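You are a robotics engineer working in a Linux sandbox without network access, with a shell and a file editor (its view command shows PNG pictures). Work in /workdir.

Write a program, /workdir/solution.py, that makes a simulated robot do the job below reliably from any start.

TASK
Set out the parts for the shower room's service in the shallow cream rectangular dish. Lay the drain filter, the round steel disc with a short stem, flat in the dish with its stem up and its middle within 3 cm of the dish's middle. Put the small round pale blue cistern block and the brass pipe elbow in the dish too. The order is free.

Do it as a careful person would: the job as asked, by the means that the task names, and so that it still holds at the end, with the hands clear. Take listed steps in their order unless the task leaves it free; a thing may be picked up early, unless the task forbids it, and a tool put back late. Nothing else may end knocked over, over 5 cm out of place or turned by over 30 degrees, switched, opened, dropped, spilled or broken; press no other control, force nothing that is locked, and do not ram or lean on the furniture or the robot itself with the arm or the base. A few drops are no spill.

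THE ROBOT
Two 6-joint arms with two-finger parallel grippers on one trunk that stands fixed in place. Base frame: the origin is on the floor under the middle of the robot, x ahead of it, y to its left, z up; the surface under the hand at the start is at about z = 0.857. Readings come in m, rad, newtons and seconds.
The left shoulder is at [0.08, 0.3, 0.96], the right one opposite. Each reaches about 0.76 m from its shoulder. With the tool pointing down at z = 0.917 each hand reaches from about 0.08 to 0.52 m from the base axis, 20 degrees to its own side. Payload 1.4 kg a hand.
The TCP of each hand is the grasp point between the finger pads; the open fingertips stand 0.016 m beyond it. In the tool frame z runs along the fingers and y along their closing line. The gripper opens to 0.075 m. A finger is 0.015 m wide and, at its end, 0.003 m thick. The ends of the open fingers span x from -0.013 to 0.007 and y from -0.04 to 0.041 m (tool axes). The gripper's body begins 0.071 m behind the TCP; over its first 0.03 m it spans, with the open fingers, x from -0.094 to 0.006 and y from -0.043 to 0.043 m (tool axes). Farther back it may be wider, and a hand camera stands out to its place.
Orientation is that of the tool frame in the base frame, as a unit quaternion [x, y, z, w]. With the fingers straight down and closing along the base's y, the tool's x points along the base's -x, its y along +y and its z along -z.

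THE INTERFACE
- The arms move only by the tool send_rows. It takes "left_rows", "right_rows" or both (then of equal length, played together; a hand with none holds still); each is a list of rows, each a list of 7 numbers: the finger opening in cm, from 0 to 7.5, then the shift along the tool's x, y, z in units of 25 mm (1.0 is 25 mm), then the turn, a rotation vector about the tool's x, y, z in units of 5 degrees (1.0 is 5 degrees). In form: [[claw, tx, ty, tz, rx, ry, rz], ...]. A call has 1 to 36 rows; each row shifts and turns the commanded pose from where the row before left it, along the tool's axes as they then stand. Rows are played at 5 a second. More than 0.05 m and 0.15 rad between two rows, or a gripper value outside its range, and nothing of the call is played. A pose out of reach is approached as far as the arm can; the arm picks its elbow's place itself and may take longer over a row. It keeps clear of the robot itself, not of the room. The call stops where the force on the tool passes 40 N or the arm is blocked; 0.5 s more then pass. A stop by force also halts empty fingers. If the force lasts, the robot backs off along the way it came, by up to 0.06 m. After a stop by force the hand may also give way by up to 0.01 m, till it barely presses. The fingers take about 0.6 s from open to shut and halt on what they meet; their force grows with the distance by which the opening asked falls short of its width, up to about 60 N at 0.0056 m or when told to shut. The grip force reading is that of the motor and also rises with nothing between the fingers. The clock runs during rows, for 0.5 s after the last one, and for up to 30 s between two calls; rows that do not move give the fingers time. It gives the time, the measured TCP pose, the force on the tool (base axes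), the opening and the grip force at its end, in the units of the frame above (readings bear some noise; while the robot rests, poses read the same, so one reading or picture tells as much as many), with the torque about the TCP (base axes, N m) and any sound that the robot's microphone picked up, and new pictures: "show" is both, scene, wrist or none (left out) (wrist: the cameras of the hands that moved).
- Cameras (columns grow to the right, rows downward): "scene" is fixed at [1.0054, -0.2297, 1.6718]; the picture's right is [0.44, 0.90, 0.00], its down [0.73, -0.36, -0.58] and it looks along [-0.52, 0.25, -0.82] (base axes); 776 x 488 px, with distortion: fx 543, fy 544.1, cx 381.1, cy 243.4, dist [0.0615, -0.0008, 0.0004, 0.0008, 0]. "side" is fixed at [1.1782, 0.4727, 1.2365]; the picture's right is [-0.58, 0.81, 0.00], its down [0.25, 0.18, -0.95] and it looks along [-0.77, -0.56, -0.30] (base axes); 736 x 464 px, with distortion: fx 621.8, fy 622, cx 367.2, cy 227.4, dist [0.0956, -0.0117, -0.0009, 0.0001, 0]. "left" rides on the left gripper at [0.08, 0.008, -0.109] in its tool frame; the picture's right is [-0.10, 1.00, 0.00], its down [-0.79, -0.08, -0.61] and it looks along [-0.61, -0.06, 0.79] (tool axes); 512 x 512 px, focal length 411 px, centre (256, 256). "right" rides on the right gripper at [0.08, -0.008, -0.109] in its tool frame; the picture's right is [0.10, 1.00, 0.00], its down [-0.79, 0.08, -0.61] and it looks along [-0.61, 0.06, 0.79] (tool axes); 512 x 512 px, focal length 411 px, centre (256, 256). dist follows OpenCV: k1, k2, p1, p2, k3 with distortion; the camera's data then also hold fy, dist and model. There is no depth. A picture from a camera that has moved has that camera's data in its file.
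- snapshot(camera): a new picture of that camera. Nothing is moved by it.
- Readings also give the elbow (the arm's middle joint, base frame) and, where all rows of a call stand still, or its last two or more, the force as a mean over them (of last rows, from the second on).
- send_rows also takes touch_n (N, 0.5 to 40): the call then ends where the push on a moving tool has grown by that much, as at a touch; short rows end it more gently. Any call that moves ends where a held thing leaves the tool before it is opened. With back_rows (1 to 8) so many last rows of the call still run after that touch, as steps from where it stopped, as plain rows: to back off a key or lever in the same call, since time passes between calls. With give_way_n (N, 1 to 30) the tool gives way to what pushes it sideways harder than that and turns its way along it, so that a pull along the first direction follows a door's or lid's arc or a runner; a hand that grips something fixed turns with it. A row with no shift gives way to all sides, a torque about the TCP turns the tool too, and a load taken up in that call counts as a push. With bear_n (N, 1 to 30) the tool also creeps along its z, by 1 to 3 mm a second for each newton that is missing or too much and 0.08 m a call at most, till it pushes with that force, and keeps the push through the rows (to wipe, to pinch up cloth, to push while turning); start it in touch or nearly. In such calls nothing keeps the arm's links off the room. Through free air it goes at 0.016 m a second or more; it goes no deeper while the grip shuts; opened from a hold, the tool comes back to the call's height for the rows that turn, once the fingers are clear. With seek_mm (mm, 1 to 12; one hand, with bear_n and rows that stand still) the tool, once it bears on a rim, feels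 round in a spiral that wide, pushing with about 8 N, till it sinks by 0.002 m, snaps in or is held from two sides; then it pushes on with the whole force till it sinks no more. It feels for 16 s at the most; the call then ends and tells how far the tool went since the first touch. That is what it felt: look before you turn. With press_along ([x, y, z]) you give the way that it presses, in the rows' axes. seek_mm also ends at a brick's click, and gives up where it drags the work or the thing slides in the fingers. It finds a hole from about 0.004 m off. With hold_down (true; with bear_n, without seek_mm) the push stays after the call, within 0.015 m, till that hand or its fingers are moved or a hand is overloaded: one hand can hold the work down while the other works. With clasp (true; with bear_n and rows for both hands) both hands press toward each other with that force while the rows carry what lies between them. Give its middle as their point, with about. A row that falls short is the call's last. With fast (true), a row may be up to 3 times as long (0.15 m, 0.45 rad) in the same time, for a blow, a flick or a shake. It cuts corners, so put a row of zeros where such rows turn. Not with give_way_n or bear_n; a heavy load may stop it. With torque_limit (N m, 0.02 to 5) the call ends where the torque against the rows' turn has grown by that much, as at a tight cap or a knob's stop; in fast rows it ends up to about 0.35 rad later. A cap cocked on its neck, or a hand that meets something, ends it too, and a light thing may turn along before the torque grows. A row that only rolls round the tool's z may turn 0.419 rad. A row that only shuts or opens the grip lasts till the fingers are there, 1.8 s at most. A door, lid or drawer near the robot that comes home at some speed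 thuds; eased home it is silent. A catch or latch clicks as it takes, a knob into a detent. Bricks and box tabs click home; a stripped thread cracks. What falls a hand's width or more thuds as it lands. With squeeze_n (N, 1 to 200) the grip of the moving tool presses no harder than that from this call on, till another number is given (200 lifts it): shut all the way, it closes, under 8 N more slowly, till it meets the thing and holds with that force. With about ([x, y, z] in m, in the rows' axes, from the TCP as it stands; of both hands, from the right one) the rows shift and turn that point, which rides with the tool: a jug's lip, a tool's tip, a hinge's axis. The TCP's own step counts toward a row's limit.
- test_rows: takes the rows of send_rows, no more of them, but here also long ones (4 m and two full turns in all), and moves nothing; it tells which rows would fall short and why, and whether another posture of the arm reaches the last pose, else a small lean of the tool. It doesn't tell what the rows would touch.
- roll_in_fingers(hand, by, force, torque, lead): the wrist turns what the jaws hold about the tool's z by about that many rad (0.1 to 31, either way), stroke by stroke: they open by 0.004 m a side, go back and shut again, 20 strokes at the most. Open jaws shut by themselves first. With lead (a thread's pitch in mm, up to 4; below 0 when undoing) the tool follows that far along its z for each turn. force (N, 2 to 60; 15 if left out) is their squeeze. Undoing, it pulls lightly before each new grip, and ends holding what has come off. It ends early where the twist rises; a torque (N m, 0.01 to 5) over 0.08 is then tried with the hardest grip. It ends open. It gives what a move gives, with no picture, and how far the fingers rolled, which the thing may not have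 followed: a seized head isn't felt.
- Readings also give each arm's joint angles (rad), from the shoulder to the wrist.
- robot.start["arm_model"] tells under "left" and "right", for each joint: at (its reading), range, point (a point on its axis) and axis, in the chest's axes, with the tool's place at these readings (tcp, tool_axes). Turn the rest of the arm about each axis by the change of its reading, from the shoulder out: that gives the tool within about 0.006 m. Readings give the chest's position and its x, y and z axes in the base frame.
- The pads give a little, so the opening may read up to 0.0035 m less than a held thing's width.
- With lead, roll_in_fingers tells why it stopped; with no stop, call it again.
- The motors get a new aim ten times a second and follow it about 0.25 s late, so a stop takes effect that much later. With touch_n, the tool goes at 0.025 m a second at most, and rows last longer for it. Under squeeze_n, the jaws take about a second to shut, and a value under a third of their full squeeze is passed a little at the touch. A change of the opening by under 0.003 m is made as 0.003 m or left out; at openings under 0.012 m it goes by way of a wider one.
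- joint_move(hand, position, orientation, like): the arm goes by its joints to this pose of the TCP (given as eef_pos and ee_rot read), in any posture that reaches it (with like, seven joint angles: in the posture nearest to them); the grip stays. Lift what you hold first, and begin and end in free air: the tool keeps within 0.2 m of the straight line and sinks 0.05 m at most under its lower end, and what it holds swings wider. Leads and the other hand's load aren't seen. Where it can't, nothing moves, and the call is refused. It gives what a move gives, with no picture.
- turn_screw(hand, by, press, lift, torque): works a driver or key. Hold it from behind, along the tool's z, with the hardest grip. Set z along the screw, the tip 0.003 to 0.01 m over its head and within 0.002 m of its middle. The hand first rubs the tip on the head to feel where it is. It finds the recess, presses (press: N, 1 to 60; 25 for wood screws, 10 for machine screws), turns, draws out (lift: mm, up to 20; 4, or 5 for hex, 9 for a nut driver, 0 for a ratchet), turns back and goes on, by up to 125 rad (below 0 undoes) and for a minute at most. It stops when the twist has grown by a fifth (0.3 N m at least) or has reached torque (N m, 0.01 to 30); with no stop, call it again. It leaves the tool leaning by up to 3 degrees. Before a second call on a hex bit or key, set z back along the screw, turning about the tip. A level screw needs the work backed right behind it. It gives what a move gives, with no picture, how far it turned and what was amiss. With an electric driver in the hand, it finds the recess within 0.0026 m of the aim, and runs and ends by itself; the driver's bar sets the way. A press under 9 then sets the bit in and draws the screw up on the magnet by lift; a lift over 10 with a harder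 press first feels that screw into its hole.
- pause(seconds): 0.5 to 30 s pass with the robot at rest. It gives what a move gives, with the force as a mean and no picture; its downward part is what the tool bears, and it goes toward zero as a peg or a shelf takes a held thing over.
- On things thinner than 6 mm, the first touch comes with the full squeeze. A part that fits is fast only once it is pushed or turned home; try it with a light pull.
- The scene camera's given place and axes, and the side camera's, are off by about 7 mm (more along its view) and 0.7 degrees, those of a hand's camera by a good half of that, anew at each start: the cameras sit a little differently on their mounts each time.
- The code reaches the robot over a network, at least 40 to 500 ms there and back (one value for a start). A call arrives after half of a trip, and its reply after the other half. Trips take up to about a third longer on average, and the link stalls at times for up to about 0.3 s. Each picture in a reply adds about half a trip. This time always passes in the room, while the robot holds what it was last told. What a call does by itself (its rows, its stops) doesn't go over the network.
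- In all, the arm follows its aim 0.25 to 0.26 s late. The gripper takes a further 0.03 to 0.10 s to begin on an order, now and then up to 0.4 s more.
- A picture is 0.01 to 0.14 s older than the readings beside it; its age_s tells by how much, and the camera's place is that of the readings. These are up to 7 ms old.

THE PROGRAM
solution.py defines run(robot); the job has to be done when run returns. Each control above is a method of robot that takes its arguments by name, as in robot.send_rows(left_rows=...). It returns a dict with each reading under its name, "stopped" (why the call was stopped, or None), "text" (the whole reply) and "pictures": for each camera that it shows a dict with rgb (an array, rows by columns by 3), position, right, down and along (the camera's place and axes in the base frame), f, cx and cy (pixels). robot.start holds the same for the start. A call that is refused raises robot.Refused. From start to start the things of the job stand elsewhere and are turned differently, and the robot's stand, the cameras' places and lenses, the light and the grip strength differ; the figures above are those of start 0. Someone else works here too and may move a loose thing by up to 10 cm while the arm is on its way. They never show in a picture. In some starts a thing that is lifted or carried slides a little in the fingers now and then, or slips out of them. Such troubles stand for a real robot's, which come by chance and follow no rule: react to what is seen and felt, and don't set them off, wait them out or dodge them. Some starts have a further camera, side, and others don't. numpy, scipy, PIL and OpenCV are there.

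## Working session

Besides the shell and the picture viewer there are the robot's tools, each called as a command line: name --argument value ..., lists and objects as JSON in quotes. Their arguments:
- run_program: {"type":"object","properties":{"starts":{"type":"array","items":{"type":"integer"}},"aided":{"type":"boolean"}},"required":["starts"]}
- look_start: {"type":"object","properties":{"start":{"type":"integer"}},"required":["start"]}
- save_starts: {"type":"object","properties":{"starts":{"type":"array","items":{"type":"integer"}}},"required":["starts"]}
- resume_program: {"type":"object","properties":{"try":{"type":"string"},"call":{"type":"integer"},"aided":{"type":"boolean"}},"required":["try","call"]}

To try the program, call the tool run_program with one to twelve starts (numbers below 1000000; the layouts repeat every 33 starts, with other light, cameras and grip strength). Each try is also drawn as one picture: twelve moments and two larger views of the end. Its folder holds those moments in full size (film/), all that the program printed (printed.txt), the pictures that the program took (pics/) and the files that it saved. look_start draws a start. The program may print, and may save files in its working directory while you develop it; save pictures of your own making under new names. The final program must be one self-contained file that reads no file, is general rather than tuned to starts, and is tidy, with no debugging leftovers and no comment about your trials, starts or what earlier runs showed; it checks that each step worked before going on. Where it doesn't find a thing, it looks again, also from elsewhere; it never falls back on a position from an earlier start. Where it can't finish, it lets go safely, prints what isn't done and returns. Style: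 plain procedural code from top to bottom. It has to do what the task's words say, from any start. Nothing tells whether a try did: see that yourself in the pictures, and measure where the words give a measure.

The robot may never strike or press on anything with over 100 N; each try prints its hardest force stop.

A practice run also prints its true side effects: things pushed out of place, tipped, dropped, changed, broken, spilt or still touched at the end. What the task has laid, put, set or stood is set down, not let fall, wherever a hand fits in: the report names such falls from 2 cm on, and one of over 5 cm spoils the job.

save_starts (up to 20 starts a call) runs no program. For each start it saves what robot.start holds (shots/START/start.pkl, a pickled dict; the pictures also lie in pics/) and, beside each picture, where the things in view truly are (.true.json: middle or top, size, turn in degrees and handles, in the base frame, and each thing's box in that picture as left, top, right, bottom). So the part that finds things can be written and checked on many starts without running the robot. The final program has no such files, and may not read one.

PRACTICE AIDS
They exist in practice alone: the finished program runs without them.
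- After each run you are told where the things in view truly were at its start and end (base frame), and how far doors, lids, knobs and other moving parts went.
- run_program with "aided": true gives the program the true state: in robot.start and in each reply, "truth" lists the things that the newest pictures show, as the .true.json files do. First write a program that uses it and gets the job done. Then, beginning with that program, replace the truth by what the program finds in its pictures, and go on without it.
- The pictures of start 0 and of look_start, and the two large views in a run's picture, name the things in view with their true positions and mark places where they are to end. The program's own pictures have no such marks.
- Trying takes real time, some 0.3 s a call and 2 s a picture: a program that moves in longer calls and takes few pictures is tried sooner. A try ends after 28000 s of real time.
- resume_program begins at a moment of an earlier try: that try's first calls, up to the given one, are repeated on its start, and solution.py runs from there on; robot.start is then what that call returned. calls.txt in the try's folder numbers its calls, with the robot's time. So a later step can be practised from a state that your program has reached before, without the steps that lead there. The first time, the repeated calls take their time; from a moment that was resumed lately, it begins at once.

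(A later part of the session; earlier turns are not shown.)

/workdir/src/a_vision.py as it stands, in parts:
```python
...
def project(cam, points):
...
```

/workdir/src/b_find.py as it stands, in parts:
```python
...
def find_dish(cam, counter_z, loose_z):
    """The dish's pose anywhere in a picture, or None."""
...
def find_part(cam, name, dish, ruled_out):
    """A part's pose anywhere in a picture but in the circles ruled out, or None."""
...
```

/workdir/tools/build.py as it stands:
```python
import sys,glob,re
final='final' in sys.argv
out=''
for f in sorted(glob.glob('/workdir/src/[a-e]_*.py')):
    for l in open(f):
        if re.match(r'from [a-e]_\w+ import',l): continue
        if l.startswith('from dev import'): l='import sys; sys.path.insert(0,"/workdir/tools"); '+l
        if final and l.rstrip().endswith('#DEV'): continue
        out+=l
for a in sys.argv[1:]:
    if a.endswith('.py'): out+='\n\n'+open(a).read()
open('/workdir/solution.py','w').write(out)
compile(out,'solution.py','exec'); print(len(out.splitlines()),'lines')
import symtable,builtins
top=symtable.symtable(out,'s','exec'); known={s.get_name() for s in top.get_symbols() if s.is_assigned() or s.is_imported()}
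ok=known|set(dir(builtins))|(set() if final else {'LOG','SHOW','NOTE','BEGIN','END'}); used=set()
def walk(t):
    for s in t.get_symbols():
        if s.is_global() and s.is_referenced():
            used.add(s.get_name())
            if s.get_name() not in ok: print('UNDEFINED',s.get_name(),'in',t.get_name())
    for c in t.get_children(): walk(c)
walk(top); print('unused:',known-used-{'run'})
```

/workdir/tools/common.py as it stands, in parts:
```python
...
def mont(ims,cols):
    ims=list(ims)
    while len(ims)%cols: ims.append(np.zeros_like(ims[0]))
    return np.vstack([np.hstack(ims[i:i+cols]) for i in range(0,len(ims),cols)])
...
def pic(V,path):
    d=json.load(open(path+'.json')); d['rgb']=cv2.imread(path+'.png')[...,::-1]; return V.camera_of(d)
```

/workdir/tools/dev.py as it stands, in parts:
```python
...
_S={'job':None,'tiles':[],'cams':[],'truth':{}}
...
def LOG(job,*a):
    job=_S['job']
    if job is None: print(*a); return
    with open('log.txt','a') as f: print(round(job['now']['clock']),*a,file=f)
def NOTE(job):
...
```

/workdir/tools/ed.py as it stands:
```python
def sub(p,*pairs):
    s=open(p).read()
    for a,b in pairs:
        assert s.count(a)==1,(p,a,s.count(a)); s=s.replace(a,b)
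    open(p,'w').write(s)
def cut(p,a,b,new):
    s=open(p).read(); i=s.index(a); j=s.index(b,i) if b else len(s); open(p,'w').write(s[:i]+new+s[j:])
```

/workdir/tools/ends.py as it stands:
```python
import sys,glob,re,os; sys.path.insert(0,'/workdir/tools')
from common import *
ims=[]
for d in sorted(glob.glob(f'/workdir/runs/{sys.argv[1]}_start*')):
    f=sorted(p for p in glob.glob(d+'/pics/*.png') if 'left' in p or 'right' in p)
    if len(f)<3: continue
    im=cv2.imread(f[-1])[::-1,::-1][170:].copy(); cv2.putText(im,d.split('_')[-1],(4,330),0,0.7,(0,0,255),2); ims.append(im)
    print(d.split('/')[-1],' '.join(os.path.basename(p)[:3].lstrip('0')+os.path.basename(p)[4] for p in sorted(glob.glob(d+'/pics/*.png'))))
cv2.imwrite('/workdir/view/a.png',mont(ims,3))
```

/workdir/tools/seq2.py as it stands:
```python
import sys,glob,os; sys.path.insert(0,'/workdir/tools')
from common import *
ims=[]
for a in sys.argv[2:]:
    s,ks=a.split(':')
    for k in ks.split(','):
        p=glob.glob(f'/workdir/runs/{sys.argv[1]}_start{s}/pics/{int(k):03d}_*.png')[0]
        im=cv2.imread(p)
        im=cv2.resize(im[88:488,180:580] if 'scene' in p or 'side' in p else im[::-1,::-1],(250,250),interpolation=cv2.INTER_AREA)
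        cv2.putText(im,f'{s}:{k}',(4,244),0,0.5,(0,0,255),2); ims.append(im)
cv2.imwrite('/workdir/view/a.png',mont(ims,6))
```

View /workdir/view/a.png

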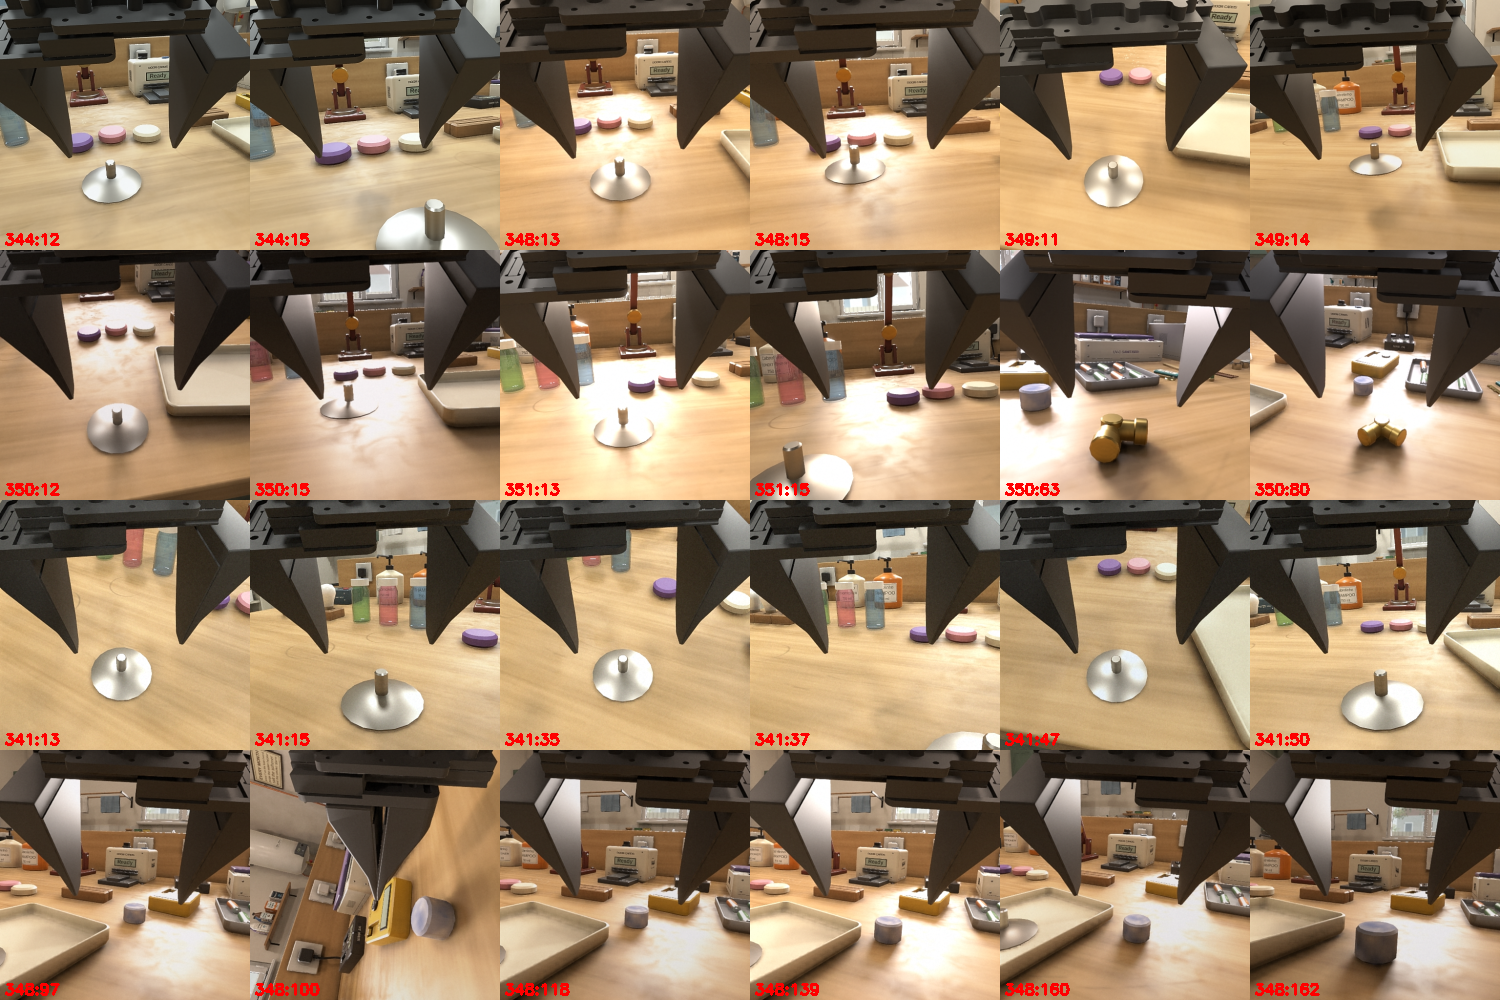

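run_program --starts '[352,353,354,355,356,357,358,359,360,361,362]'

```text
start 352: the program ran to its end; ended at 176 s after 85 calls; force stops 0; side effects: none; picture: runs/041_start352/film.png
truly, at the start (base frame, m): drain hair trap middle [0.56, 0.208, 0.876], turned 168.0 degrees; cream welcome tray top [0.649, -0.026, 0.865], turned -91.0 degrees; cistern block middle [0.72, -0.253, 0.873], turned 24.0 degrees; cream welcome tray middle [0.649, -0.026, 0.871], turned -91.0 degrees; brass elbow middle [0.537, -0.251, 0.872], turned -59.0 degrees; plain soap round middle [0.78, 0.219, 0.87], turned 91.0 degrees; rechargeable cell middle [0.803, -0.319, 0.872], turned -90.0 degrees; rechargeable cell middle [0.804, -0.351, 0.872], turned -91.0 degrees; spare cells drawer middle [0.639, 0.568, 0.685], slid to 0.0 (shut 0.0, open 0.304); rechargeable cell middle [0.805, -0.388, 0.872], turned -93.0 degrees; plain soap round middle [0.796, 0.159, 0.87], turned 91.0 degrees; spare soaps drawer middle [0.652, -0.014, 0.685], slid to 0.0 (shut 0.0, open 0.304); travel bottle middle [0.828, 0.33, 0.909], turned 91.0 degrees; plain soap round middle [0.783, 0.099, 0.87], turned 91.0 degrees; travel bottle cap middle [0.828, 0.33, 0.954], turned 91.0 degrees; sewing things drawer middle [0.666, -0.596, 0.685], slid to 0.0 (shut 0.0, open 0.304)
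truly, at the end (base frame, m): drain hair trap middle [0.647, -0.014, 0.88], turned 153.0 degrees; cream welcome tray top [0.644, -0.009, 0.865], turned -89.0 degrees; cistern block middle [0.692, -0.099, 0.877], turned 20.0 degrees; cream welcome tray middle [0.644, -0.009, 0.871], turned -89.0 degrees; brass elbow middle [0.617, -0.084, 0.876], turned -51.0 degrees
truly, parts that move: spare cells drawer slides from 0 (shut) to 304 (open) mm: 0 at the start, 0 to 0 on the way, 0 at the end; spare soaps drawer slides from 0 (shut) to 304 (open) mm: 0 at the start, 0 to 0 on the way, 0 at the end; sewing things drawer slides from 0 (shut) to 304 (open) mm: 0 at the start, 0 to 0 on the way, 0 at the end; door keys drawer slides from 0 (shut) to 304 (open) mm: 0 at the start, 0 to 0 on the way, 0 at the end; cell test key slides from 0 (shut) to 3 (open) mm: -0 at the start, -0 to -0 on the way, -0 at the end

start 353: the program ran to its end; ended at 161 s after 82 calls; force stops 0; side effects: none; picture: runs/041_start353/film.png
truly, at the start (base frame, m): drain hair trap middle [0.686, -0.228, 0.884], turned 143.0 degrees; cream welcome tray top [0.393, -0.474, 0.873], turned -142.0 degrees; cistern block middle [0.411, -0.675, 0.881], turned 137.0 degrees; cream welcome tray middle [0.393, -0.474, 0.879], turned -142.0 degrees; brass elbow middle [0.249, -0.683, 0.88], turned 173.0 degrees; spare soaps drawer middle [0.516, -0.458, 0.693], slid to 0.0 (shut 0.0, open 0.304); plain soap round middle [0.688, -0.477, 0.878], turned 44.0 degrees; card stand middle [0.622, -0.596, 0.88], turned 44.0 degrees
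truly, at the end (base frame, m): drain hair trap middle [0.396, -0.472, 0.888], turned 110.0 degrees; cream welcome tray top [0.393, -0.474, 0.873], turned -142.0 degrees; cistern block middle [0.462, -0.441, 0.885], turned 172.0 degrees; cream welcome tray middle [0.393, -0.474, 0.879], turned -142.0 degrees; brass elbow middle [0.326, -0.498, 0.884], turned -102.0 degrees; spare soaps drawer middle [0.516, -0.458, 0.693], slid to 0.0 (shut 0.0, open 0.304); plain soap round middle [0.688, -0.477, 0.878], turned 44.0 degrees
truly, parts that move: spare soaps drawer slides from 0 (shut) to 304 (open) mm: 0 at the start, 0 to 0 on the way, 0 at the end; cell test key slides from 0 (shut) to 3 (open) mm: -0 at the start, -0 to -0 on the way, -0 at the end; spare cells drawer slides from 0 (shut) to 304 (open) mm: 0 at the start, 0 to 0 on the way, 0 at the end

start 354: the program ran to its end; ended at 211 s after 104 calls; force stops 0; side effects: none; picture: runs/041_start354/film.png
truly, at the start (base frame, m): drain hair trap middle [0.693, 0.226, 0.877], turned 155.0 degrees; cream welcome tray top [0.59, -0.079, 0.866], turned 59.0 degrees; cistern block middle [0.78, -0.186, 0.874], turned 26.0 degrees; cream welcome tray middle [0.59, -0.079, 0.872], turned 59.0 degrees; brass elbow middle [0.626, -0.288, 0.873], turned -143.0 degrees; spare cells drawer middle [0.618, 0.532, 0.686], slid to 0.0 (shut 0.0, open 0.304); plain soap round middle [0.788, 0.196, 0.871], turned 96.0 degrees; travel bottle middle [0.826, 0.311, 0.911], turned 96.0 degrees; travel bottle middle [0.818, 0.381, 0.911], turned 96.0 degrees; spare soaps drawer middle [0.679, -0.046, 0.686], slid to 0.0 (shut 0.0, open 0.304); travel bottle cap middle [0.826, 0.311, 0.955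], turned 96.0 degrees; travel bottle cap middle [0.818, 0.381, 0.955], turned 96.0 degrees; alarm test key middle [0.548, 0.71, 0.899], slid to -0.0 (shut 0.0, open 0.003); travel bottle middle [0.811, 0.45, 0.911], turned 96.0 degrees; plain soap round middle [0.809, 0.138, 0.871], turned 96.0 degrees; travel bottle cap middle [0.811, 0.45, 0.955], turned 96.0 degrees
truly, at the end (base frame, m): drain hair trap middle [0.592, -0.076, 0.881], turned 128.0 degrees; cream welcome tray top [0.59, -0.079, 0.866], turned 59.0 degrees; cistern block middle [0.645, -0.022, 0.878], turned 43.0 degrees; cream welcome tray middle [0.59, -0.079, 0.872], turned 59.0 degrees; brass elbow middle [0.579, -0.154, 0.877], turned -155.0 degrees
truly, parts that move: spare cells drawer slides from 0 (shut) to 304 (open) mm: 0 at the start, 0 to 0 on the way, 0 at the end; spare soaps drawer slides from 0 (shut) to 304 (open) mm: 0 at the start, 0 to 0 on the way, 0 at the end; alarm test key slides from 0 (shut) to 3 (open) mm: -0 at the start, -0 to -0 on the way, -0 at the end; cell test key slides from 0 (shut) to 3 (open) mm: -0 at the start, -0 to -0 on the way, -0 at the end; door keys drawer slides from 0 (shut) to 304 (open) mm: 0 at the start, 0 to 0 on the way, 0 at the end

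start 355: the program ran to its end; ended at 175 s after 83 calls; force stops 0; side effects: none; picture: runs/041_start355/film.png
truly, at the start (base frame, m): drain hair trap middle [0.657, 0.315, 0.866], turned 8.0 degrees; cream welcome tray top [0.635, 0.03, 0.855], turned -164.0 degrees; cistern block middle [0.735, -0.154, 0.863], turned -56.0 degrees; cream welcome tray middle [0.635, 0.03, 0.861], turned -164.0 degrees; brass elbow middle [0.661, -0.285, 0.862], turned -5.0 degrees; plain soap round middle [0.767, 0.32, 0.86], turned 94.0 degrees; plain soap round middle [0.786, 0.261, 0.86], turned 94.0 degrees; plain soap round middle [0.775, 0.2, 0.86], turned 94.0 degrees; spare soaps drawer middle [0.649, 0.081, 0.675], slid to 0.0 (shut 0.0, open 0.304); sewing things drawer middle [0.688, -0.499, 0.675], slid to 0.0 (shut 0.0, open 0.304); rechargeable cell middle [0.818, -0.285, 0.861], turned -90.0 degrees; rechargeable cell middle [0.816, -0.248, 0.861], turned -88.0 degrees; rechargeable cell middle [0.813, -0.217, 0.861], turned -87.0 degrees; travel bottle middle [0.809, 0.433, 0.899], turned 94.0 degrees; travel bottle cap middle [0.809, 0.433, 0.944], turned 94.0 degrees
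truly, at the end (base frame, m): drain hair trap middle [0.633, 0.029, 0.87], turned -20.0 degrees; cream welcome tray top [0.635, 0.03, 0.855], turned -164.0 degrees; cistern block middle [0.562, 0.041, 0.867], turned 19.0 degrees; cream welcome tray middle [0.635, 0.03, 0.861], turned -164.0 degrees; brass elbow middle [0.572, -0.019, 0.866], turned 62.0 degrees
truly, parts that move: spare soaps drawer slides from 0 (shut) to 304 (open) mm: 0 at the start, 0 to 0 on the way, 0 at the end; sewing things drawer slides from 0 (shut) to 304 (open) mm: 0 at the start, 0 to 0 on the way, 0 at the end; cell test key slides from 0 (shut) to 3 (open) mm: -0 at the start, -0 to -0 on the way, -0 at the end

start 356: the program ran to its end; ended at 216 s after 95 calls; force stops 0; side effects: none; picture: runs/041_start356/film.png
truly, at the start (base frame, m): drain hair trap middle [0.541, 0.283, 0.867], turned 131.0 degrees; cream welcome tray top [0.655, 0.086, 0.857], turned -90.0 degrees; cistern block middle [0.728, -0.085, 0.864], turned -87.0 degrees; cream welcome tray middle [0.655, 0.086, 0.862], turned -90.0 degrees; brass elbow middle [0.564, -0.296, 0.863], turned 124.0 degrees; sewing things drawer middle [0.669, -0.513, 0.677], slid to 0.0 (shut 0.0, open 0.304); spare cells drawer middle [0.65, 0.651, 0.677], slid to 0.0 (shut 0.0, open 0.304); rechargeable cell middle [0.809, -0.305, 0.863], turned -93.0 degrees; rechargeable cell middle [0.809, -0.269, 0.863], turned -91.0 degrees; rechargeable cell middle [0.808, -0.237, 0.863], turned -90.0 degrees
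truly, at the end (base frame, m): drain hair trap middle [0.651, 0.074, 0.871], turned 113.0 degrees; cream welcome tray top [0.655, 0.086, 0.857], turned -90.0 degrees; cistern block middle [0.676, 0.003, 0.868], turned -78.0 degrees; cream welcome tray middle [0.655, 0.086, 0.862], turned -90.0 degrees; brass elbow middle [0.622, 0.013, 0.867], turned 86.0 degrees
truly, parts that move: sewing things drawer slides from 0 (shut) to 304 (open) mm: 0 at the start, 0 to 0 on the way, 0 at the end; spare cells drawer slides from 0 (shut) to 304 (open) mm: 0 at the start, 0 to 0 on the way, 0 at the end; spare soaps drawer slides from 0 (shut) to 304 (open) mm: 0 at the start, 0 to 0 on the way, 0 at the end; cell test key slides from 0 (shut) to 3 (open) mm: -0 at the start, -0 to -0 on the way, -0 at the end; door keys drawer slides from 0 (shut) to 304 (open) mm: 0 at the start, 0 to 0 on the way, 0 at the end; torch crank turns from -1e+06 (shut) to 1e+06 (open) degrees: -0 at the start, -0 to -0 on the way, -0 at the end

start 357: the program ran to its end; ended at 182 s after 87 calls; force stops 0; side effects: none; picture: runs/041_start357/film.png
truly, at the start (base frame, m): drain hair trap middle [0.68, 0.209, 0.879], turned 161.0 degrees; cream welcome tray top [0.632, -0.002, 0.868], turned 6.0 degrees; cistern block middle [0.747, -0.17, 0.876], turned -53.0 degrees; cream welcome tray middle [0.632, -0.002, 0.874], turned 6.0 degrees; brass elbow middle [0.568, -0.148, 0.875], turned 4.0 degrees; plain soap round middle [0.766, 0.281, 0.873], turned 97.0 degrees; plain soap round middle [0.788, 0.223, 0.873], turned 97.0 degrees; plain soap round middle [0.781, 0.162, 0.873], turned 97.0 degrees; travel bottle middle [0.802, 0.396, 0.912], turned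 97.0 degrees; spare cells drawer middle [0.591, 0.614, 0.688], slid to 0.0 (shut 0.0, open 0.304); travel bottle cap middle [0.802, 0.396, 0.957], turned 97.0 degrees; spare soaps drawer middle [0.662, 0.036, 0.688], slid to 0.0 (shut 0.0, open 0.304); travel bottle middle [0.794, 0.465, 0.912], turned 97.0 degrees; travel bottle cap middle [0.794, 0.465, 0.957], turned 97.0 degrees; rechargeable cell middle [0.842, -0.253, 0.875], turned -84.0 degrees; rechargeable cell middle [0.846, -0.284, 0.875], turned -85.0 degrees
truly, at the end (base frame, m): drain hair trap middle [0.634, 0.005, 0.883], turned 142.0 degrees; cream welcome tray top [0.632, -0.002, 0.868], turned 6.0 degrees; cistern block middle [0.562, 0.022, 0.88], turned -1.0 degrees; cream welcome tray middle [0.632, -0.002, 0.874], turned 6.0 degrees; brass elbow middle [0.564, -0.041, 0.879], turned 59.0 degrees
truly, parts that move: spare cells drawer slides from 0 (shut) to 304 (open) mm: 0 at the start, 0 to 0 on the way, 0 at the end; spare soaps drawer slides from 0 (shut) to 304 (open) mm: 0 at the start, 0 to 0 on the way, 0 at the end; cell test key slides from 0 (shut) to 3 (open) mm: -0 at the start, -0 to -0 on the way, -0 at the end; door keys drawer slides from 0 (shut) to 304 (open) mm: 0 at the start, 0 to 0 on the way, 0 at the end

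start 358: the program ran to its end; ended at 171 s after 80 calls; force stops 0; side effects: none; picture: runs/041_start358/film.png
truly, at the start (base frame, m): drain hair trap middle [0.535, 0.283, 0.876], turned 59.0 degrees; cream welcome tray top [0.666, 0.073, 0.865], turned 93.0 degrees; cistern block middle [0.708, -0.083, 0.873], turned 131.0 degrees; cream welcome tray middle [0.666, 0.073, 0.871], turned 93.0 degrees; brass elbow middle [0.542, -0.034, 0.872], turned 113.0 degrees; sewing things drawer middle [0.668, -0.49, 0.685], slid to 0.0 (shut 0.0, open 0.304); spare cells drawer middle [0.617, 0.673, 0.685], slid to 0.0 (shut 0.0, open 0.304); alarm test key middle [0.557, 0.855, 0.897], slid to -0.0 (shut 0.0, open 0.003); rechargeable cell middle [0.803, -0.279, 0.872], turned -91.0 degrees; rechargeable cell middle [0.801, -0.242, 0.872], turned -89.0 degrees; smoke alarm middle [0.571, 0.869, 0.878], turned -97.0 degrees; rechargeable cell middle [0.8, -0.21, 0.872], turned -89.0 degrees; cell tray middle [0.84, -0.24, 0.87], turned -87.0 degrees
truly, at the end (base frame, m): drain hair trap middle [0.667, 0.081, 0.88], turned 42.0 degrees; cream welcome tray top [0.666, 0.073, 0.865], turned 93.0 degrees; cistern block middle [0.619, 0.119, 0.877], turned 139.0 degrees; cream welcome tray middle [0.666, 0.073, 0.871], turned 93.0 degrees; brass elbow middle [0.657, 0.006, 0.876], turned 153.0 degrees
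truly, parts that move: sewing things drawer slides from 0 (shut) to 304 (open) mm: 0 at the start, 0 to 0 on the way, 0 at the end; spare cells drawer slides from 0 (shut) to 304 (open) mm: 0 at the start, 0 to 0 on the way, 0 at the end; alarm test key slides from 0 (shut) to 3 (open) mm: -0 at the start, -0 to -0 on the way, -0 at the end; spare soaps drawer slides from 0 (shut) to 304 (open) mm: 0 at the start, 0 to 0 on the way, 0 at the end; cell test key slides from 0 (shut) to 3 (open) mm: -0 at the start, -0 to -0 on the way, -0 at the end

start 359: the program ran to its end; ended at 204 s after 94 calls; force stops 0; side effects: none; picture: runs/041_start359/film.png
truly, at the start (base frame, m): drain hair trap middle [0.223, 0.668, 0.87], turned 168.0 degrees; cream welcome tray top [0.379, 0.554, 0.859], turned -111.0 degrees; cistern block middle [0.558, 0.516, 0.867], turned -38.0 degrees; cream welcome tray middle [0.379, 0.554, 0.865], turned -111.0 degrees; brass elbow middle [0.512, 0.357, 0.866], turned 57.0 degrees; rechargeable cell middle [0.682, 0.521, 0.866], turned -41.0 degrees; rechargeable cell middle [0.706, 0.501, 0.866], turned -41.0 degrees; spare soaps drawer middle [0.352, 0.606, 0.679], slid to 0.0 (shut 0.0, open 0.304); rechargeable cell middle [0.735, 0.477, 0.866], turned -43.0 degrees; cell tray middle [0.731, 0.531, 0.864], turned -40.0 degrees; cell tester middle [0.636, 0.635, 0.868], turned -51.0 degrees; cell test key middle [0.657, 0.632, 0.883], slid to -0.0 (shut 0.0, open 0.003); card stand middle [0.477, 0.726, 0.866], turned 140.0 degrees; rechargeable cell middle [0.728, 0.583, 0.866], turned -36.0 degrees; rechargeable cell middle [0.757, 0.56, 0.866], turned -37.0 degrees; flat key middle [0.812, 0.445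, 0.858], turned 160.0 degrees
truly, at the end (base frame, m): drain hair trap middle [0.38, 0.555, 0.874], turned 128.0 degrees; cream welcome tray top [0.379, 0.554, 0.859], turned -111.0 degrees; cistern block middle [0.335, 0.496, 0.871], turned -26.0 degrees; cream welcome tray middle [0.379, 0.554, 0.865], turned -111.0 degrees; brass elbow middle [0.43, 0.612, 0.87], turned 118.0 degrees
truly, parts that move: spare soaps drawer slides from 0 (shut) to 304 (open) mm: 0 at the start, 0 to 0 on the way, 0 at the end; cell test key slides from 0 (shut) to 3 (open) mm: -0 at the start, -0 to -0 on the way, -0 at the end; door keys drawer slides from 0 (shut) to 304 (open) mm: 0 at the start, 0 to 0 on the way, 0 at the end

start 360: the program ran to its end; ended at 272 s after 120 calls; force stops 0; side effects: none; picture: runs/041_start360/film.png
truly, at the start (base frame, m): drain hair trap middle [0.519, 0.221, 0.872], turned 163.0 degrees; cream welcome tray top [0.687, 0.042, 0.861], turned 96.0 degrees; cistern block middle [0.76, -0.175, 0.869], turned 0.0 degrees; cream welcome tray middle [0.687, 0.042, 0.867], turned 96.0 degrees; brass elbow middle [0.705, -0.247, 0.868], turned 10.0 degrees; plain soap round middle [0.769, 0.303, 0.866], turned 96.0 degrees; plain soap round middle [0.79, 0.245, 0.866], turned 96.0 degrees; plain soap round middle [0.782, 0.184, 0.866], turned 96.0 degrees; spare soaps drawer middle [0.662, 0.059, 0.681], slid to 0.0 (shut 0.0, open 0.304); travel bottle middle [0.806, 0.418, 0.906], turned 96.0 degrees; travel bottle cap middle [0.806, 0.418, 0.95], turned 96.0 degrees; spare cells drawer middle [0.597, 0.638, 0.681], slid to 0.0 (shut 0.0, open 0.304); travel bottle middle [0.798, 0.487, 0.906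], turned 96.0 degrees; sewing things drawer middle [0.727, -0.519, 0.681], slid to 0.0 (shut 0.0, open 0.304); rechargeable cell middle [0.843, -0.263, 0.868], turned -86.0 degrees; rechargeable cell middle [0.84, -0.231, 0.868], turned -85.0 degrees
truly, at the end (base frame, m): drain hair trap middle [0.684, 0.046, 0.876], turned 154.0 degrees; cream welcome tray top [0.687, 0.042, 0.861], turned 96.0 degrees; cistern block middle [0.648, 0.091, 0.873], turned 22.0 degrees; cream welcome tray middle [0.687, 0.042, 0.867], turned 96.0 degrees; brass elbow middle [0.679, -0.033, 0.872], turned 41.0 degrees
truly, parts that move: spare soaps drawer slides from 0 (shut) to 304 (open) mm: 0 at the start, 0 to 0 on the way, 0 at the end; spare cells drawer slides from 0 (shut) to 304 (open) mm: 0 at the start, 0 to 0 on the way, 0 at the end; sewing things drawer slides from 0 (shut) to 304 (open) mm: 0 at the start, 0 to 0 on the way, 0 at the end; door keys drawer slides from 0 (shut) to 304 (open) mm: 0 at the start, 0 to 0 on the way, 0 at the end; cell test key slides from 0 (shut) to 3 (open) mm: -0 at the start, -0 to -0 on the way, -0 at the end

start 361: the program ran to its end; ended at 248 s after 110 calls; force stops 0; side effects: none; picture: runs/041_start361/film.png
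truly, at the start (base frame, m): drain hair trap middle [0.248, 0.699, 0.869], turned 141.0 degrees; cream welcome tray top [0.308, 0.518, 0.859], turned -112.0 degrees; cistern block middle [0.593, 0.499, 0.866], turned -61.0 degrees; cream welcome tray middle [0.308, 0.518, 0.864], turned -112.0 degrees; brass elbow middle [0.416, 0.34, 0.865], turned 24.0 degrees; plain soap round middle [0.295, 0.798, 0.863], turned 141.0 degrees; plain soap round middle [0.351, 0.772, 0.863], turned 141.0 degrees; travel bottle middle [0.241, 0.906, 0.903], turned 141.0 degrees; travel bottle cap middle [0.241, 0.906, 0.947], turned 141.0 degrees; plain soap round middle [0.388, 0.722, 0.863], turned 141.0 degrees; travel bottle middle [0.187, 0.95, 0.903], turned 141.0 degrees; travel bottle cap middle [0.187, 0.95, 0.947], turned 141.0 degrees; travel bottle middle [0.133, 0.995, 0.903], turned 141.0 degrees; travel bottle cap middle [0.133, 0.995, 0.947], turned 141.0 degrees; light bulb middle [0.054, 1.072, 0.902], turned 141.0 degrees; card stand middle [0.514, 0.671, 0.865], turned 141.0 degrees
truly, at the end (base frame, m): drain hair trap middle [0.304, 0.517, 0.873], turned 118.0 degrees; cream welcome tray top [0.308, 0.518, 0.859], turned -112.0 degrees; cistern block middle [0.265, 0.458, 0.87], turned -44.0 degrees; cream welcome tray middle [0.308, 0.518, 0.864], turned -112.0 degrees; brass elbow middle [0.351, 0.578, 0.869], turned 131.0 degrees; plain soap round middle [0.295, 0.798, 0.863], turned 141.0 degrees; plain soap round middle [0.351, 0.772, 0.863], turned 141.0 degrees; plain soap round middle [0.388, 0.722, 0.863], turned 141.0 degrees; travel bottle cap middle [0.241, 0.906, 0.947], turned 141.0 degrees; travel bottle middle [0.241, 0.906, 0.903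], turned 141.0 degrees; travel bottle cap middle [0.187, 0.95, 0.947], turned 141.0 degrees; travel bottle middle [0.187, 0.95, 0.903], turned 141.0 degrees; travel bottle cap middle [0.133, 0.995, 0.947], turned 141.0 degrees
truly, parts that move: soap press lever turns from 0 (shut) to 66 (open) degrees: -0 at the start, -0 to -0 on the way, -0 at the end; spare soaps drawer slides from 0 (shut) to 304 (open) mm: 0 at the start, 0 to 0 on the way, 0 at the end; cell test key slides from 0 (shut) to 3 (open) mm: -0 at the start, -0 to -0 on the way, -0 at the end

start 362: the program ran to its end; ended at 205 s after 102 calls; force stops 0; side effects: none; picture: runs/041_start362/film.png
truly, at the start (base frame, m): drain hair trap middle [0.706, -0.294, 0.874], turned -179.0 degrees; cream welcome tray top [0.471, -0.45, 0.864], turned -99.0 degrees; cistern block middle [0.393, -0.705, 0.871], turned 171.0 degrees; cream welcome tray middle [0.471, -0.45, 0.869], turned -99.0 degrees; brass elbow middle [0.303, -0.655, 0.87], turned -39.0 degrees; spare soaps drawer middle [0.502, -0.48, 0.684], slid to 0.0 (shut 0.0, open 0.304); plain soap round middle [0.672, -0.51, 0.868], turned 40.0 degrees; card stand middle [0.598, -0.624, 0.87], turned 40.0 degrees
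truly, at the end (base frame, m): drain hair trap middle [0.469, -0.456, 0.878], turned 160.0 degrees; cream welcome tray top [0.471, -0.45, 0.864], turned -99.0 degrees; cistern block middle [0.482, -0.534, 0.875], turned -133.0 degrees; cream welcome tray middle [0.471, -0.45, 0.869], turned -99.0 degrees; brass elbow middle [0.453, -0.383, 0.874], turned 14.0 degrees; spare soaps drawer middle [0.502, -0.48, 0.684], slid to 0.0 (shut 0.0, open 0.304); plain soap round middle [0.672, -0.51, 0.868], turned 40.0 degrees; card stand middle [0.598, -0.624, 0.87], turned 40.0 degrees
truly, parts that move: spare soaps drawer slides from 0 (shut) to 304 (open) mm: 0 at the start, 0 to 0 on the way, 0 at the end; cell test key slides from 0 (shut) to 3 (open) mm: -0 at the start, -0 to -0 on the way, -0 at the end; spare cells drawer slides from 0 (shut) to 304 (open) mm: 0 at the start, 0 to 0 on the way, 0 at the end
```

```bash
cd /workdir && python3 tools/ends.py 041; cat runs/041_*/printed.txt; awk '{printf "%s:%s%s ", $1, $2, substr($4,1,2)}' runs/041_start352/calls.txt
```

```text
041_start352 l r s s 6s 9l 10s 12l 15l 25s 36l 37s 40s 43r 44s 46r 49r 58s 66r 67s 70s 73r 74s 77r 79r 89s 99r 100s 102r 103s
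041_start353 l r s s 6s 9r 10s 13r 15r 27s 36r 37s 39s 42r 43s 46r 49r 58s 66r 67s 70s 73r 74s 77r 79r 90s 99r 100s
041_start354 l r s s 6s 9l 10s 12l 15l 24s 32l 33s 36s 39r 40s 42r 45r 55s 66r 67s 70s 73r 74s 77r 80r 93s 95r 96s 98r 101r 114s 124r 125s
041_start355 l r s s 6s 9l 10s 12l 15l 28s 36l 37s 40s 43r 44s 47r 49r 60s 69r 70s 73s 76r 77s 80r 82r 93s 101r 102s
041_start356 l r s s 6s 9l 10s 12l 15l 24s 34l 35s 38s 41r 42s 45r 48r 52s 55r 56s 59r 62r 73s 81r 82s 85s 87r 88s 90r 93r 107s 115r 116s
041_start357 l r s s 6s 9l 10s 12l 15l 28s 38l 39s 42s 45r 46s 48r 51r 61s 71r 73s 76s 79r 80s 83r 85r 97s 106r 107s
041_start358 l r s s 6s 9l 10s 12l 15l 25s 33l 34s 37s 40l 41s 43l 46l 55s 63l 64s 67s 70r 71s 74r 76r 88s 96r 97s
041_start359 l r s s 6s 9l 10s 12l 15l 19s 22l 23s 25l 28l 30l 41s 50l 51s 53s 56l 57s 59l 62l 71s 80l 81s 84s 86l 87s 90l 92l 101s 111l 112s
041_start360 l r s s 6s 9l 10s 12l 15l 24s 36l 37s 40s 43r 44s 47r 49r 61s 64r 65s 67r 70r 82s 85r 86s 88r 91r 100s 109r 110s 112s 114r 115s 117r 119r 134s 141r 142s
041_start361 l r s s 6s 9l 10s 13l 15l 17l 20s 23l 24s 26l 29l 37s 46l 47s 49s 52l 53s 55l 58l 70s 73l 74s 76l 79l 87s 96l 97s 100s 102l 103s 106l 108l 118s 127l 128s
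041_start362 l r s s 6s 9r 10s 12r 15r 29s 40r 41s 43s 46r 47s 49r 52r 64s 67r 68s 70r 73r 82s 91r 92s 94s 96r 97s 99r 102r 111s 121r 122s
1:1.8se 2:3.5se 3:5.0se 4:6.8se 5:7.0sn 6:19.6se 7:19.9sn 8:20.3sn 9:24.7se 10:24.9sn 11:27.9se 12:28.1sn 13:30.0se 14:31.5se 15:32.8se 16:35.4se 17:37.4se 18:38.5se 19:42.8se 20:43.0sn 21:45.4se 22:46.5se 23:47.6se 24:48.9se 25:49.8se 26:51.3se 27:52.6se 28:54.7se 29:54.9sn 30:55.4sn 31:60.9se 32:61.1sn 33:73.8se 34:74.0sn 35:74.5sn 36:79.3se 37:79.5sn 38:84.9se 39:85.1sn 40:87.2se 41:88.8se 42:90.1se 43:92.7se 44:94.3se 45:98.0se 46:98.2sn 47:100.5se 48:101.6se 49:102.6se 50:104.1se 51:105.7se 52:107.6se 53:107.8sn 54:108.3sn 55:116.9se 56:117.1sn 57:124.9se 58:125.1sn 59:125.7sn 60:133.8se 61:134.0sn 62:137.3se 63:137.6sn 64:139.6se 65:141.2se 66:142.5se 67:145.0se 68:146.8se 69:148.0se 70:151.9se 71:152.1sn 72:154.5se 73:155.6se 74:156.7se 75:157.8se 76:158.7se 77:160.2se 78:161.8se 79:164.1se 80:164.3sn 81:164.8sn 82:167.4se 83:167.6sn 84:168.1sn 85:175.8se 
```

View /workdir/view/a.png

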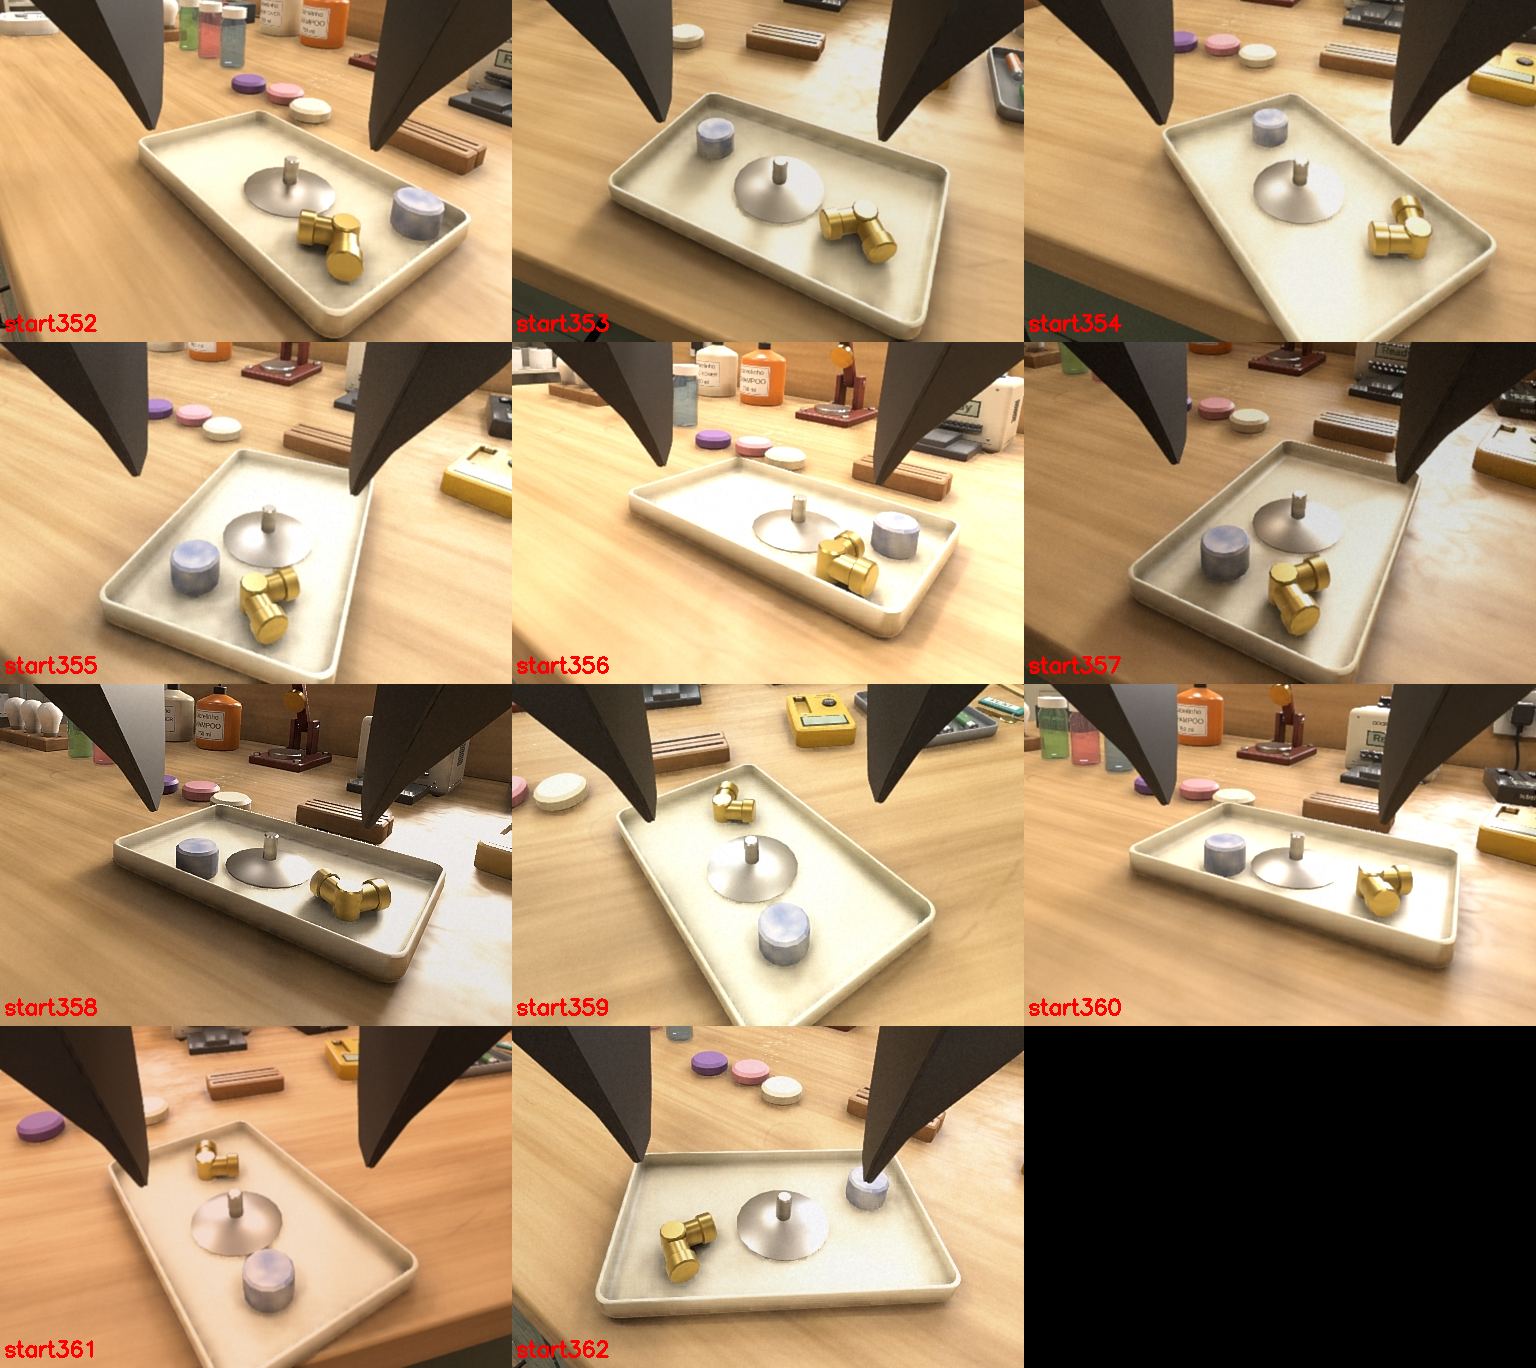

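```bash
cd /workdir && python3 tools/seq2.py 041 360:47,49,67,70,88,91 361:13,15,17,26,55,76 362:49,52,70,73 359:28,30 && python3 - <<'EOF'
import sys; sys.path[:0]=['/workdir/tools','/workdir/src']
from common import *
import c_arm as V
np.set_printoptions(suppress=True,precision=3)
ims=[]
for p in sorted(glob.glob('runs/041_start352/pics/*scene.png')):
    c=pic(V,p[:-4]); d=V.find_dish(c,.861,.0005)
    print(p[-13:],None if d is None else d[0])
    if int(p[-13:-10])>=74:
        u=V.project(c,np.array([.66,-.08,.87])).astype(int); ims.append(cv2.resize(cv2.imread(p)[u[1]-100:u[1]+100,u[0]-90:u[0]+110],(380,380),interpolation=cv2.INTER_CUBIC))
cv2.imwrite('view/b.png',mont(ims,4))
for run,ks in (('041_start360',(40,61,82)),('041_start361',(49,70)),('041_start362',(43,64)),('040_start350',(54,74)),('040_start341',(6,28))):
    for k in ks:
        c=pic(V,f'runs/{run}/pics/{k:03d}_scene'); d=V.find_dish(c,.86,.0005); e=V.find_part(c,'filter' if '341' in run else 'elbow',d,[])
        print(run,k,None if e is None else e[0],'dish',d[0])
EOF
```

```text
000_scene.png [ 0.639 -0.026  0.861]
006_scene.png [ 0.639 -0.026  0.861]
010_scene.png [ 0.639 -0.026  0.861]
025_scene.png [ 0.639 -0.026  0.861]
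037_scene.png [ 0.639 -0.026  0.861]
040_scene.png [ 0.639 -0.026  0.861]
044_scene.png [ 0.639 -0.026  0.861]
058_scene.png [ 0.639 -0.026  0.861]
067_scene.png [ 0.639 -0.026  0.861]
070_scene.png [ 0.639 -0.026  0.861]
074_scene.png [ 0.639 -0.026  0.861]
089_scene.png [ 0.634 -0.008  0.861]
100_scene.png [ 0.635 -0.009  0.861]
103_scene.png [ 0.635 -0.009  0.861]
041_start360 40 [ 0.698 -0.252  0.87 ] dish [0.681 0.03  0.86 ]
041_start360 61 [ 0.692 -0.259  0.87 ] dish [0.681 0.03  0.86 ]
041_start360 82 [ 0.686 -0.187  0.87 ] dish [0.681 0.03  0.86 ]
041_start361 49 [0.415 0.347 0.87 ] dish [0.309 0.524 0.86 ]
041_start361 70 [0.416 0.415 0.87 ] dish [0.309 0.524 0.86 ]
041_start362 43 [ 0.301 -0.647  0.87 ] dish [ 0.464 -0.441  0.86 ]
041_start362 64 [ 0.303 -0.648  0.87 ] dish [ 0.464 -0.441  0.86 ]
040_start350 54 [ 0.631 -0.191  0.87 ] dish [0.602 0.085 0.86 ]
040_start350 74 [ 0.632 -0.19   0.87 ] dish [0.602 0.085 0.86 ]
040_start341 6 [0.103 0.68  0.86 ] dish [0.352 0.501 0.86 ]
040_start341 28 [0.149 0.646 0.86 ] dish [0.352 0.501 0.86 ]
```

View /workdir/view/a.png

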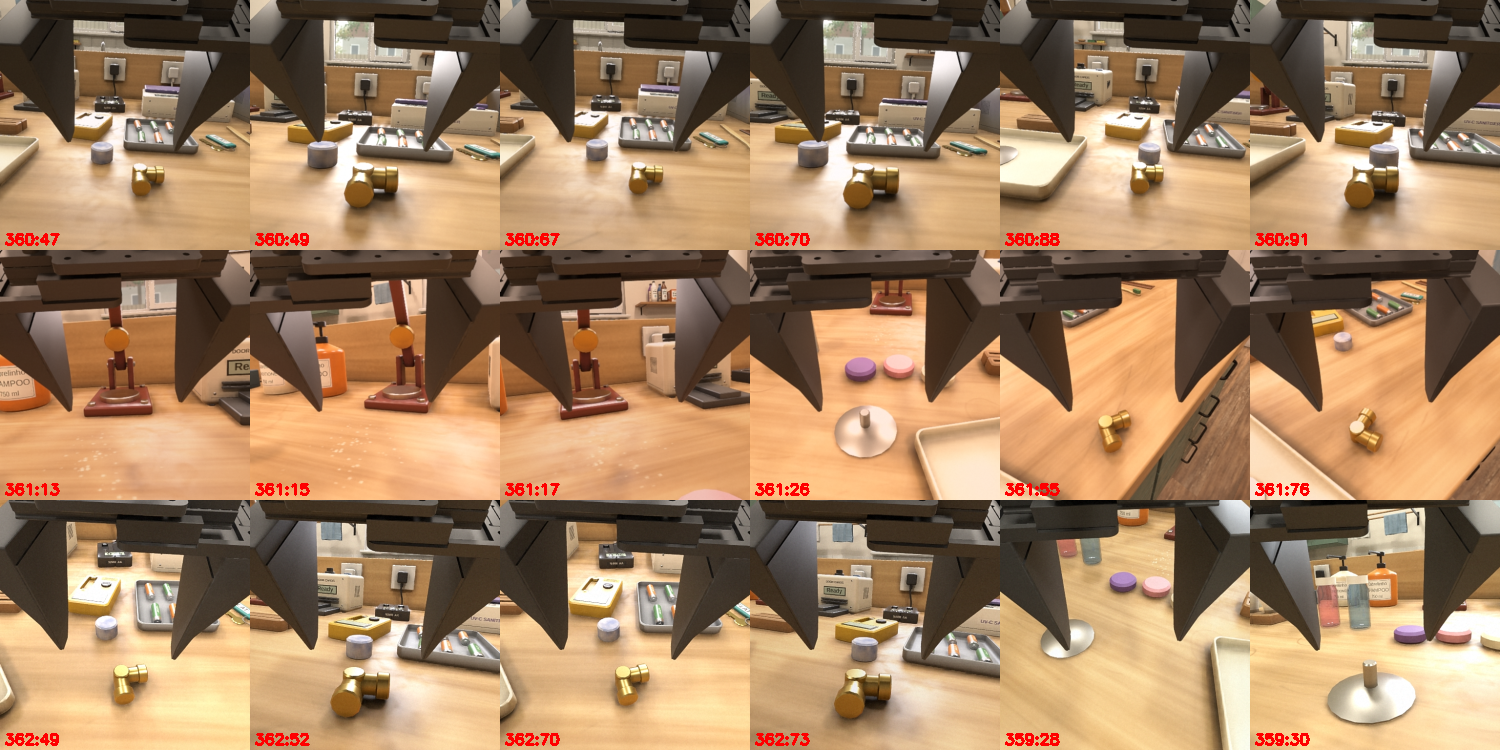

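View /workdir/view/b.png

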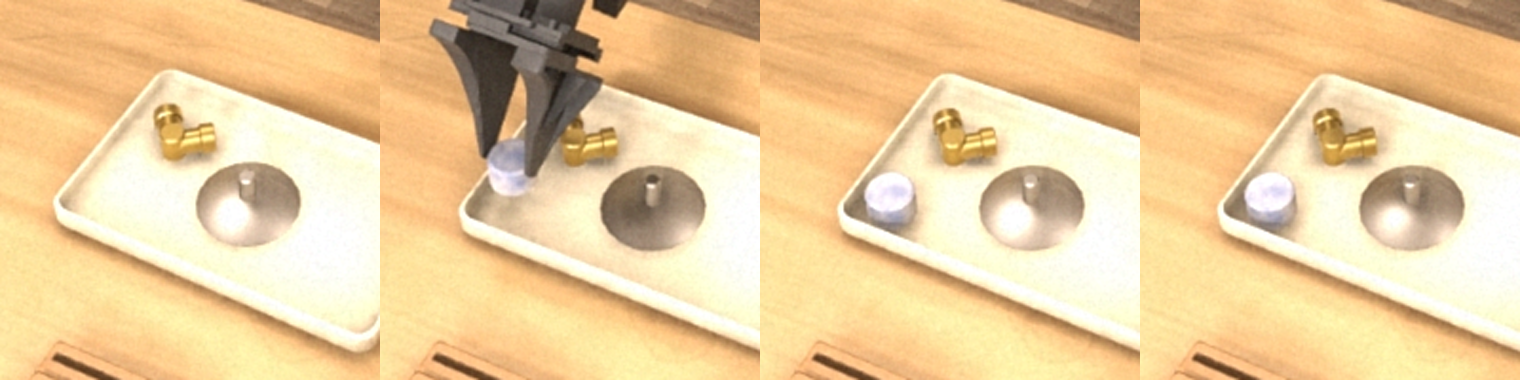

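```bash
cd /workdir && python3 - <<'EOF'
import sys
sys.path.insert(0, 'tools')
from ed import sub
sub('tools/dev.py', ("""    with open('log.txt','a') as f: print(""", """    if a and a[0]==' dishcheck' and 'dish' in _S['truth']:
        T=_S['truth']; a+=tuple(f"HELD {n} foot {(x['foot_top_z'][0]-T['dish']['foot_top_z'][0])*1000:.0f} tilt {x['tilt']}" for n,x in T.items() if x['foot_top_z'][0]-T['dish']['foot_top_z'][0]>.009)
    with open('log.txt','a') as f: print("""))
EOF
python3 tools/build.py
```

```text
1392 lines
unused: set()
```

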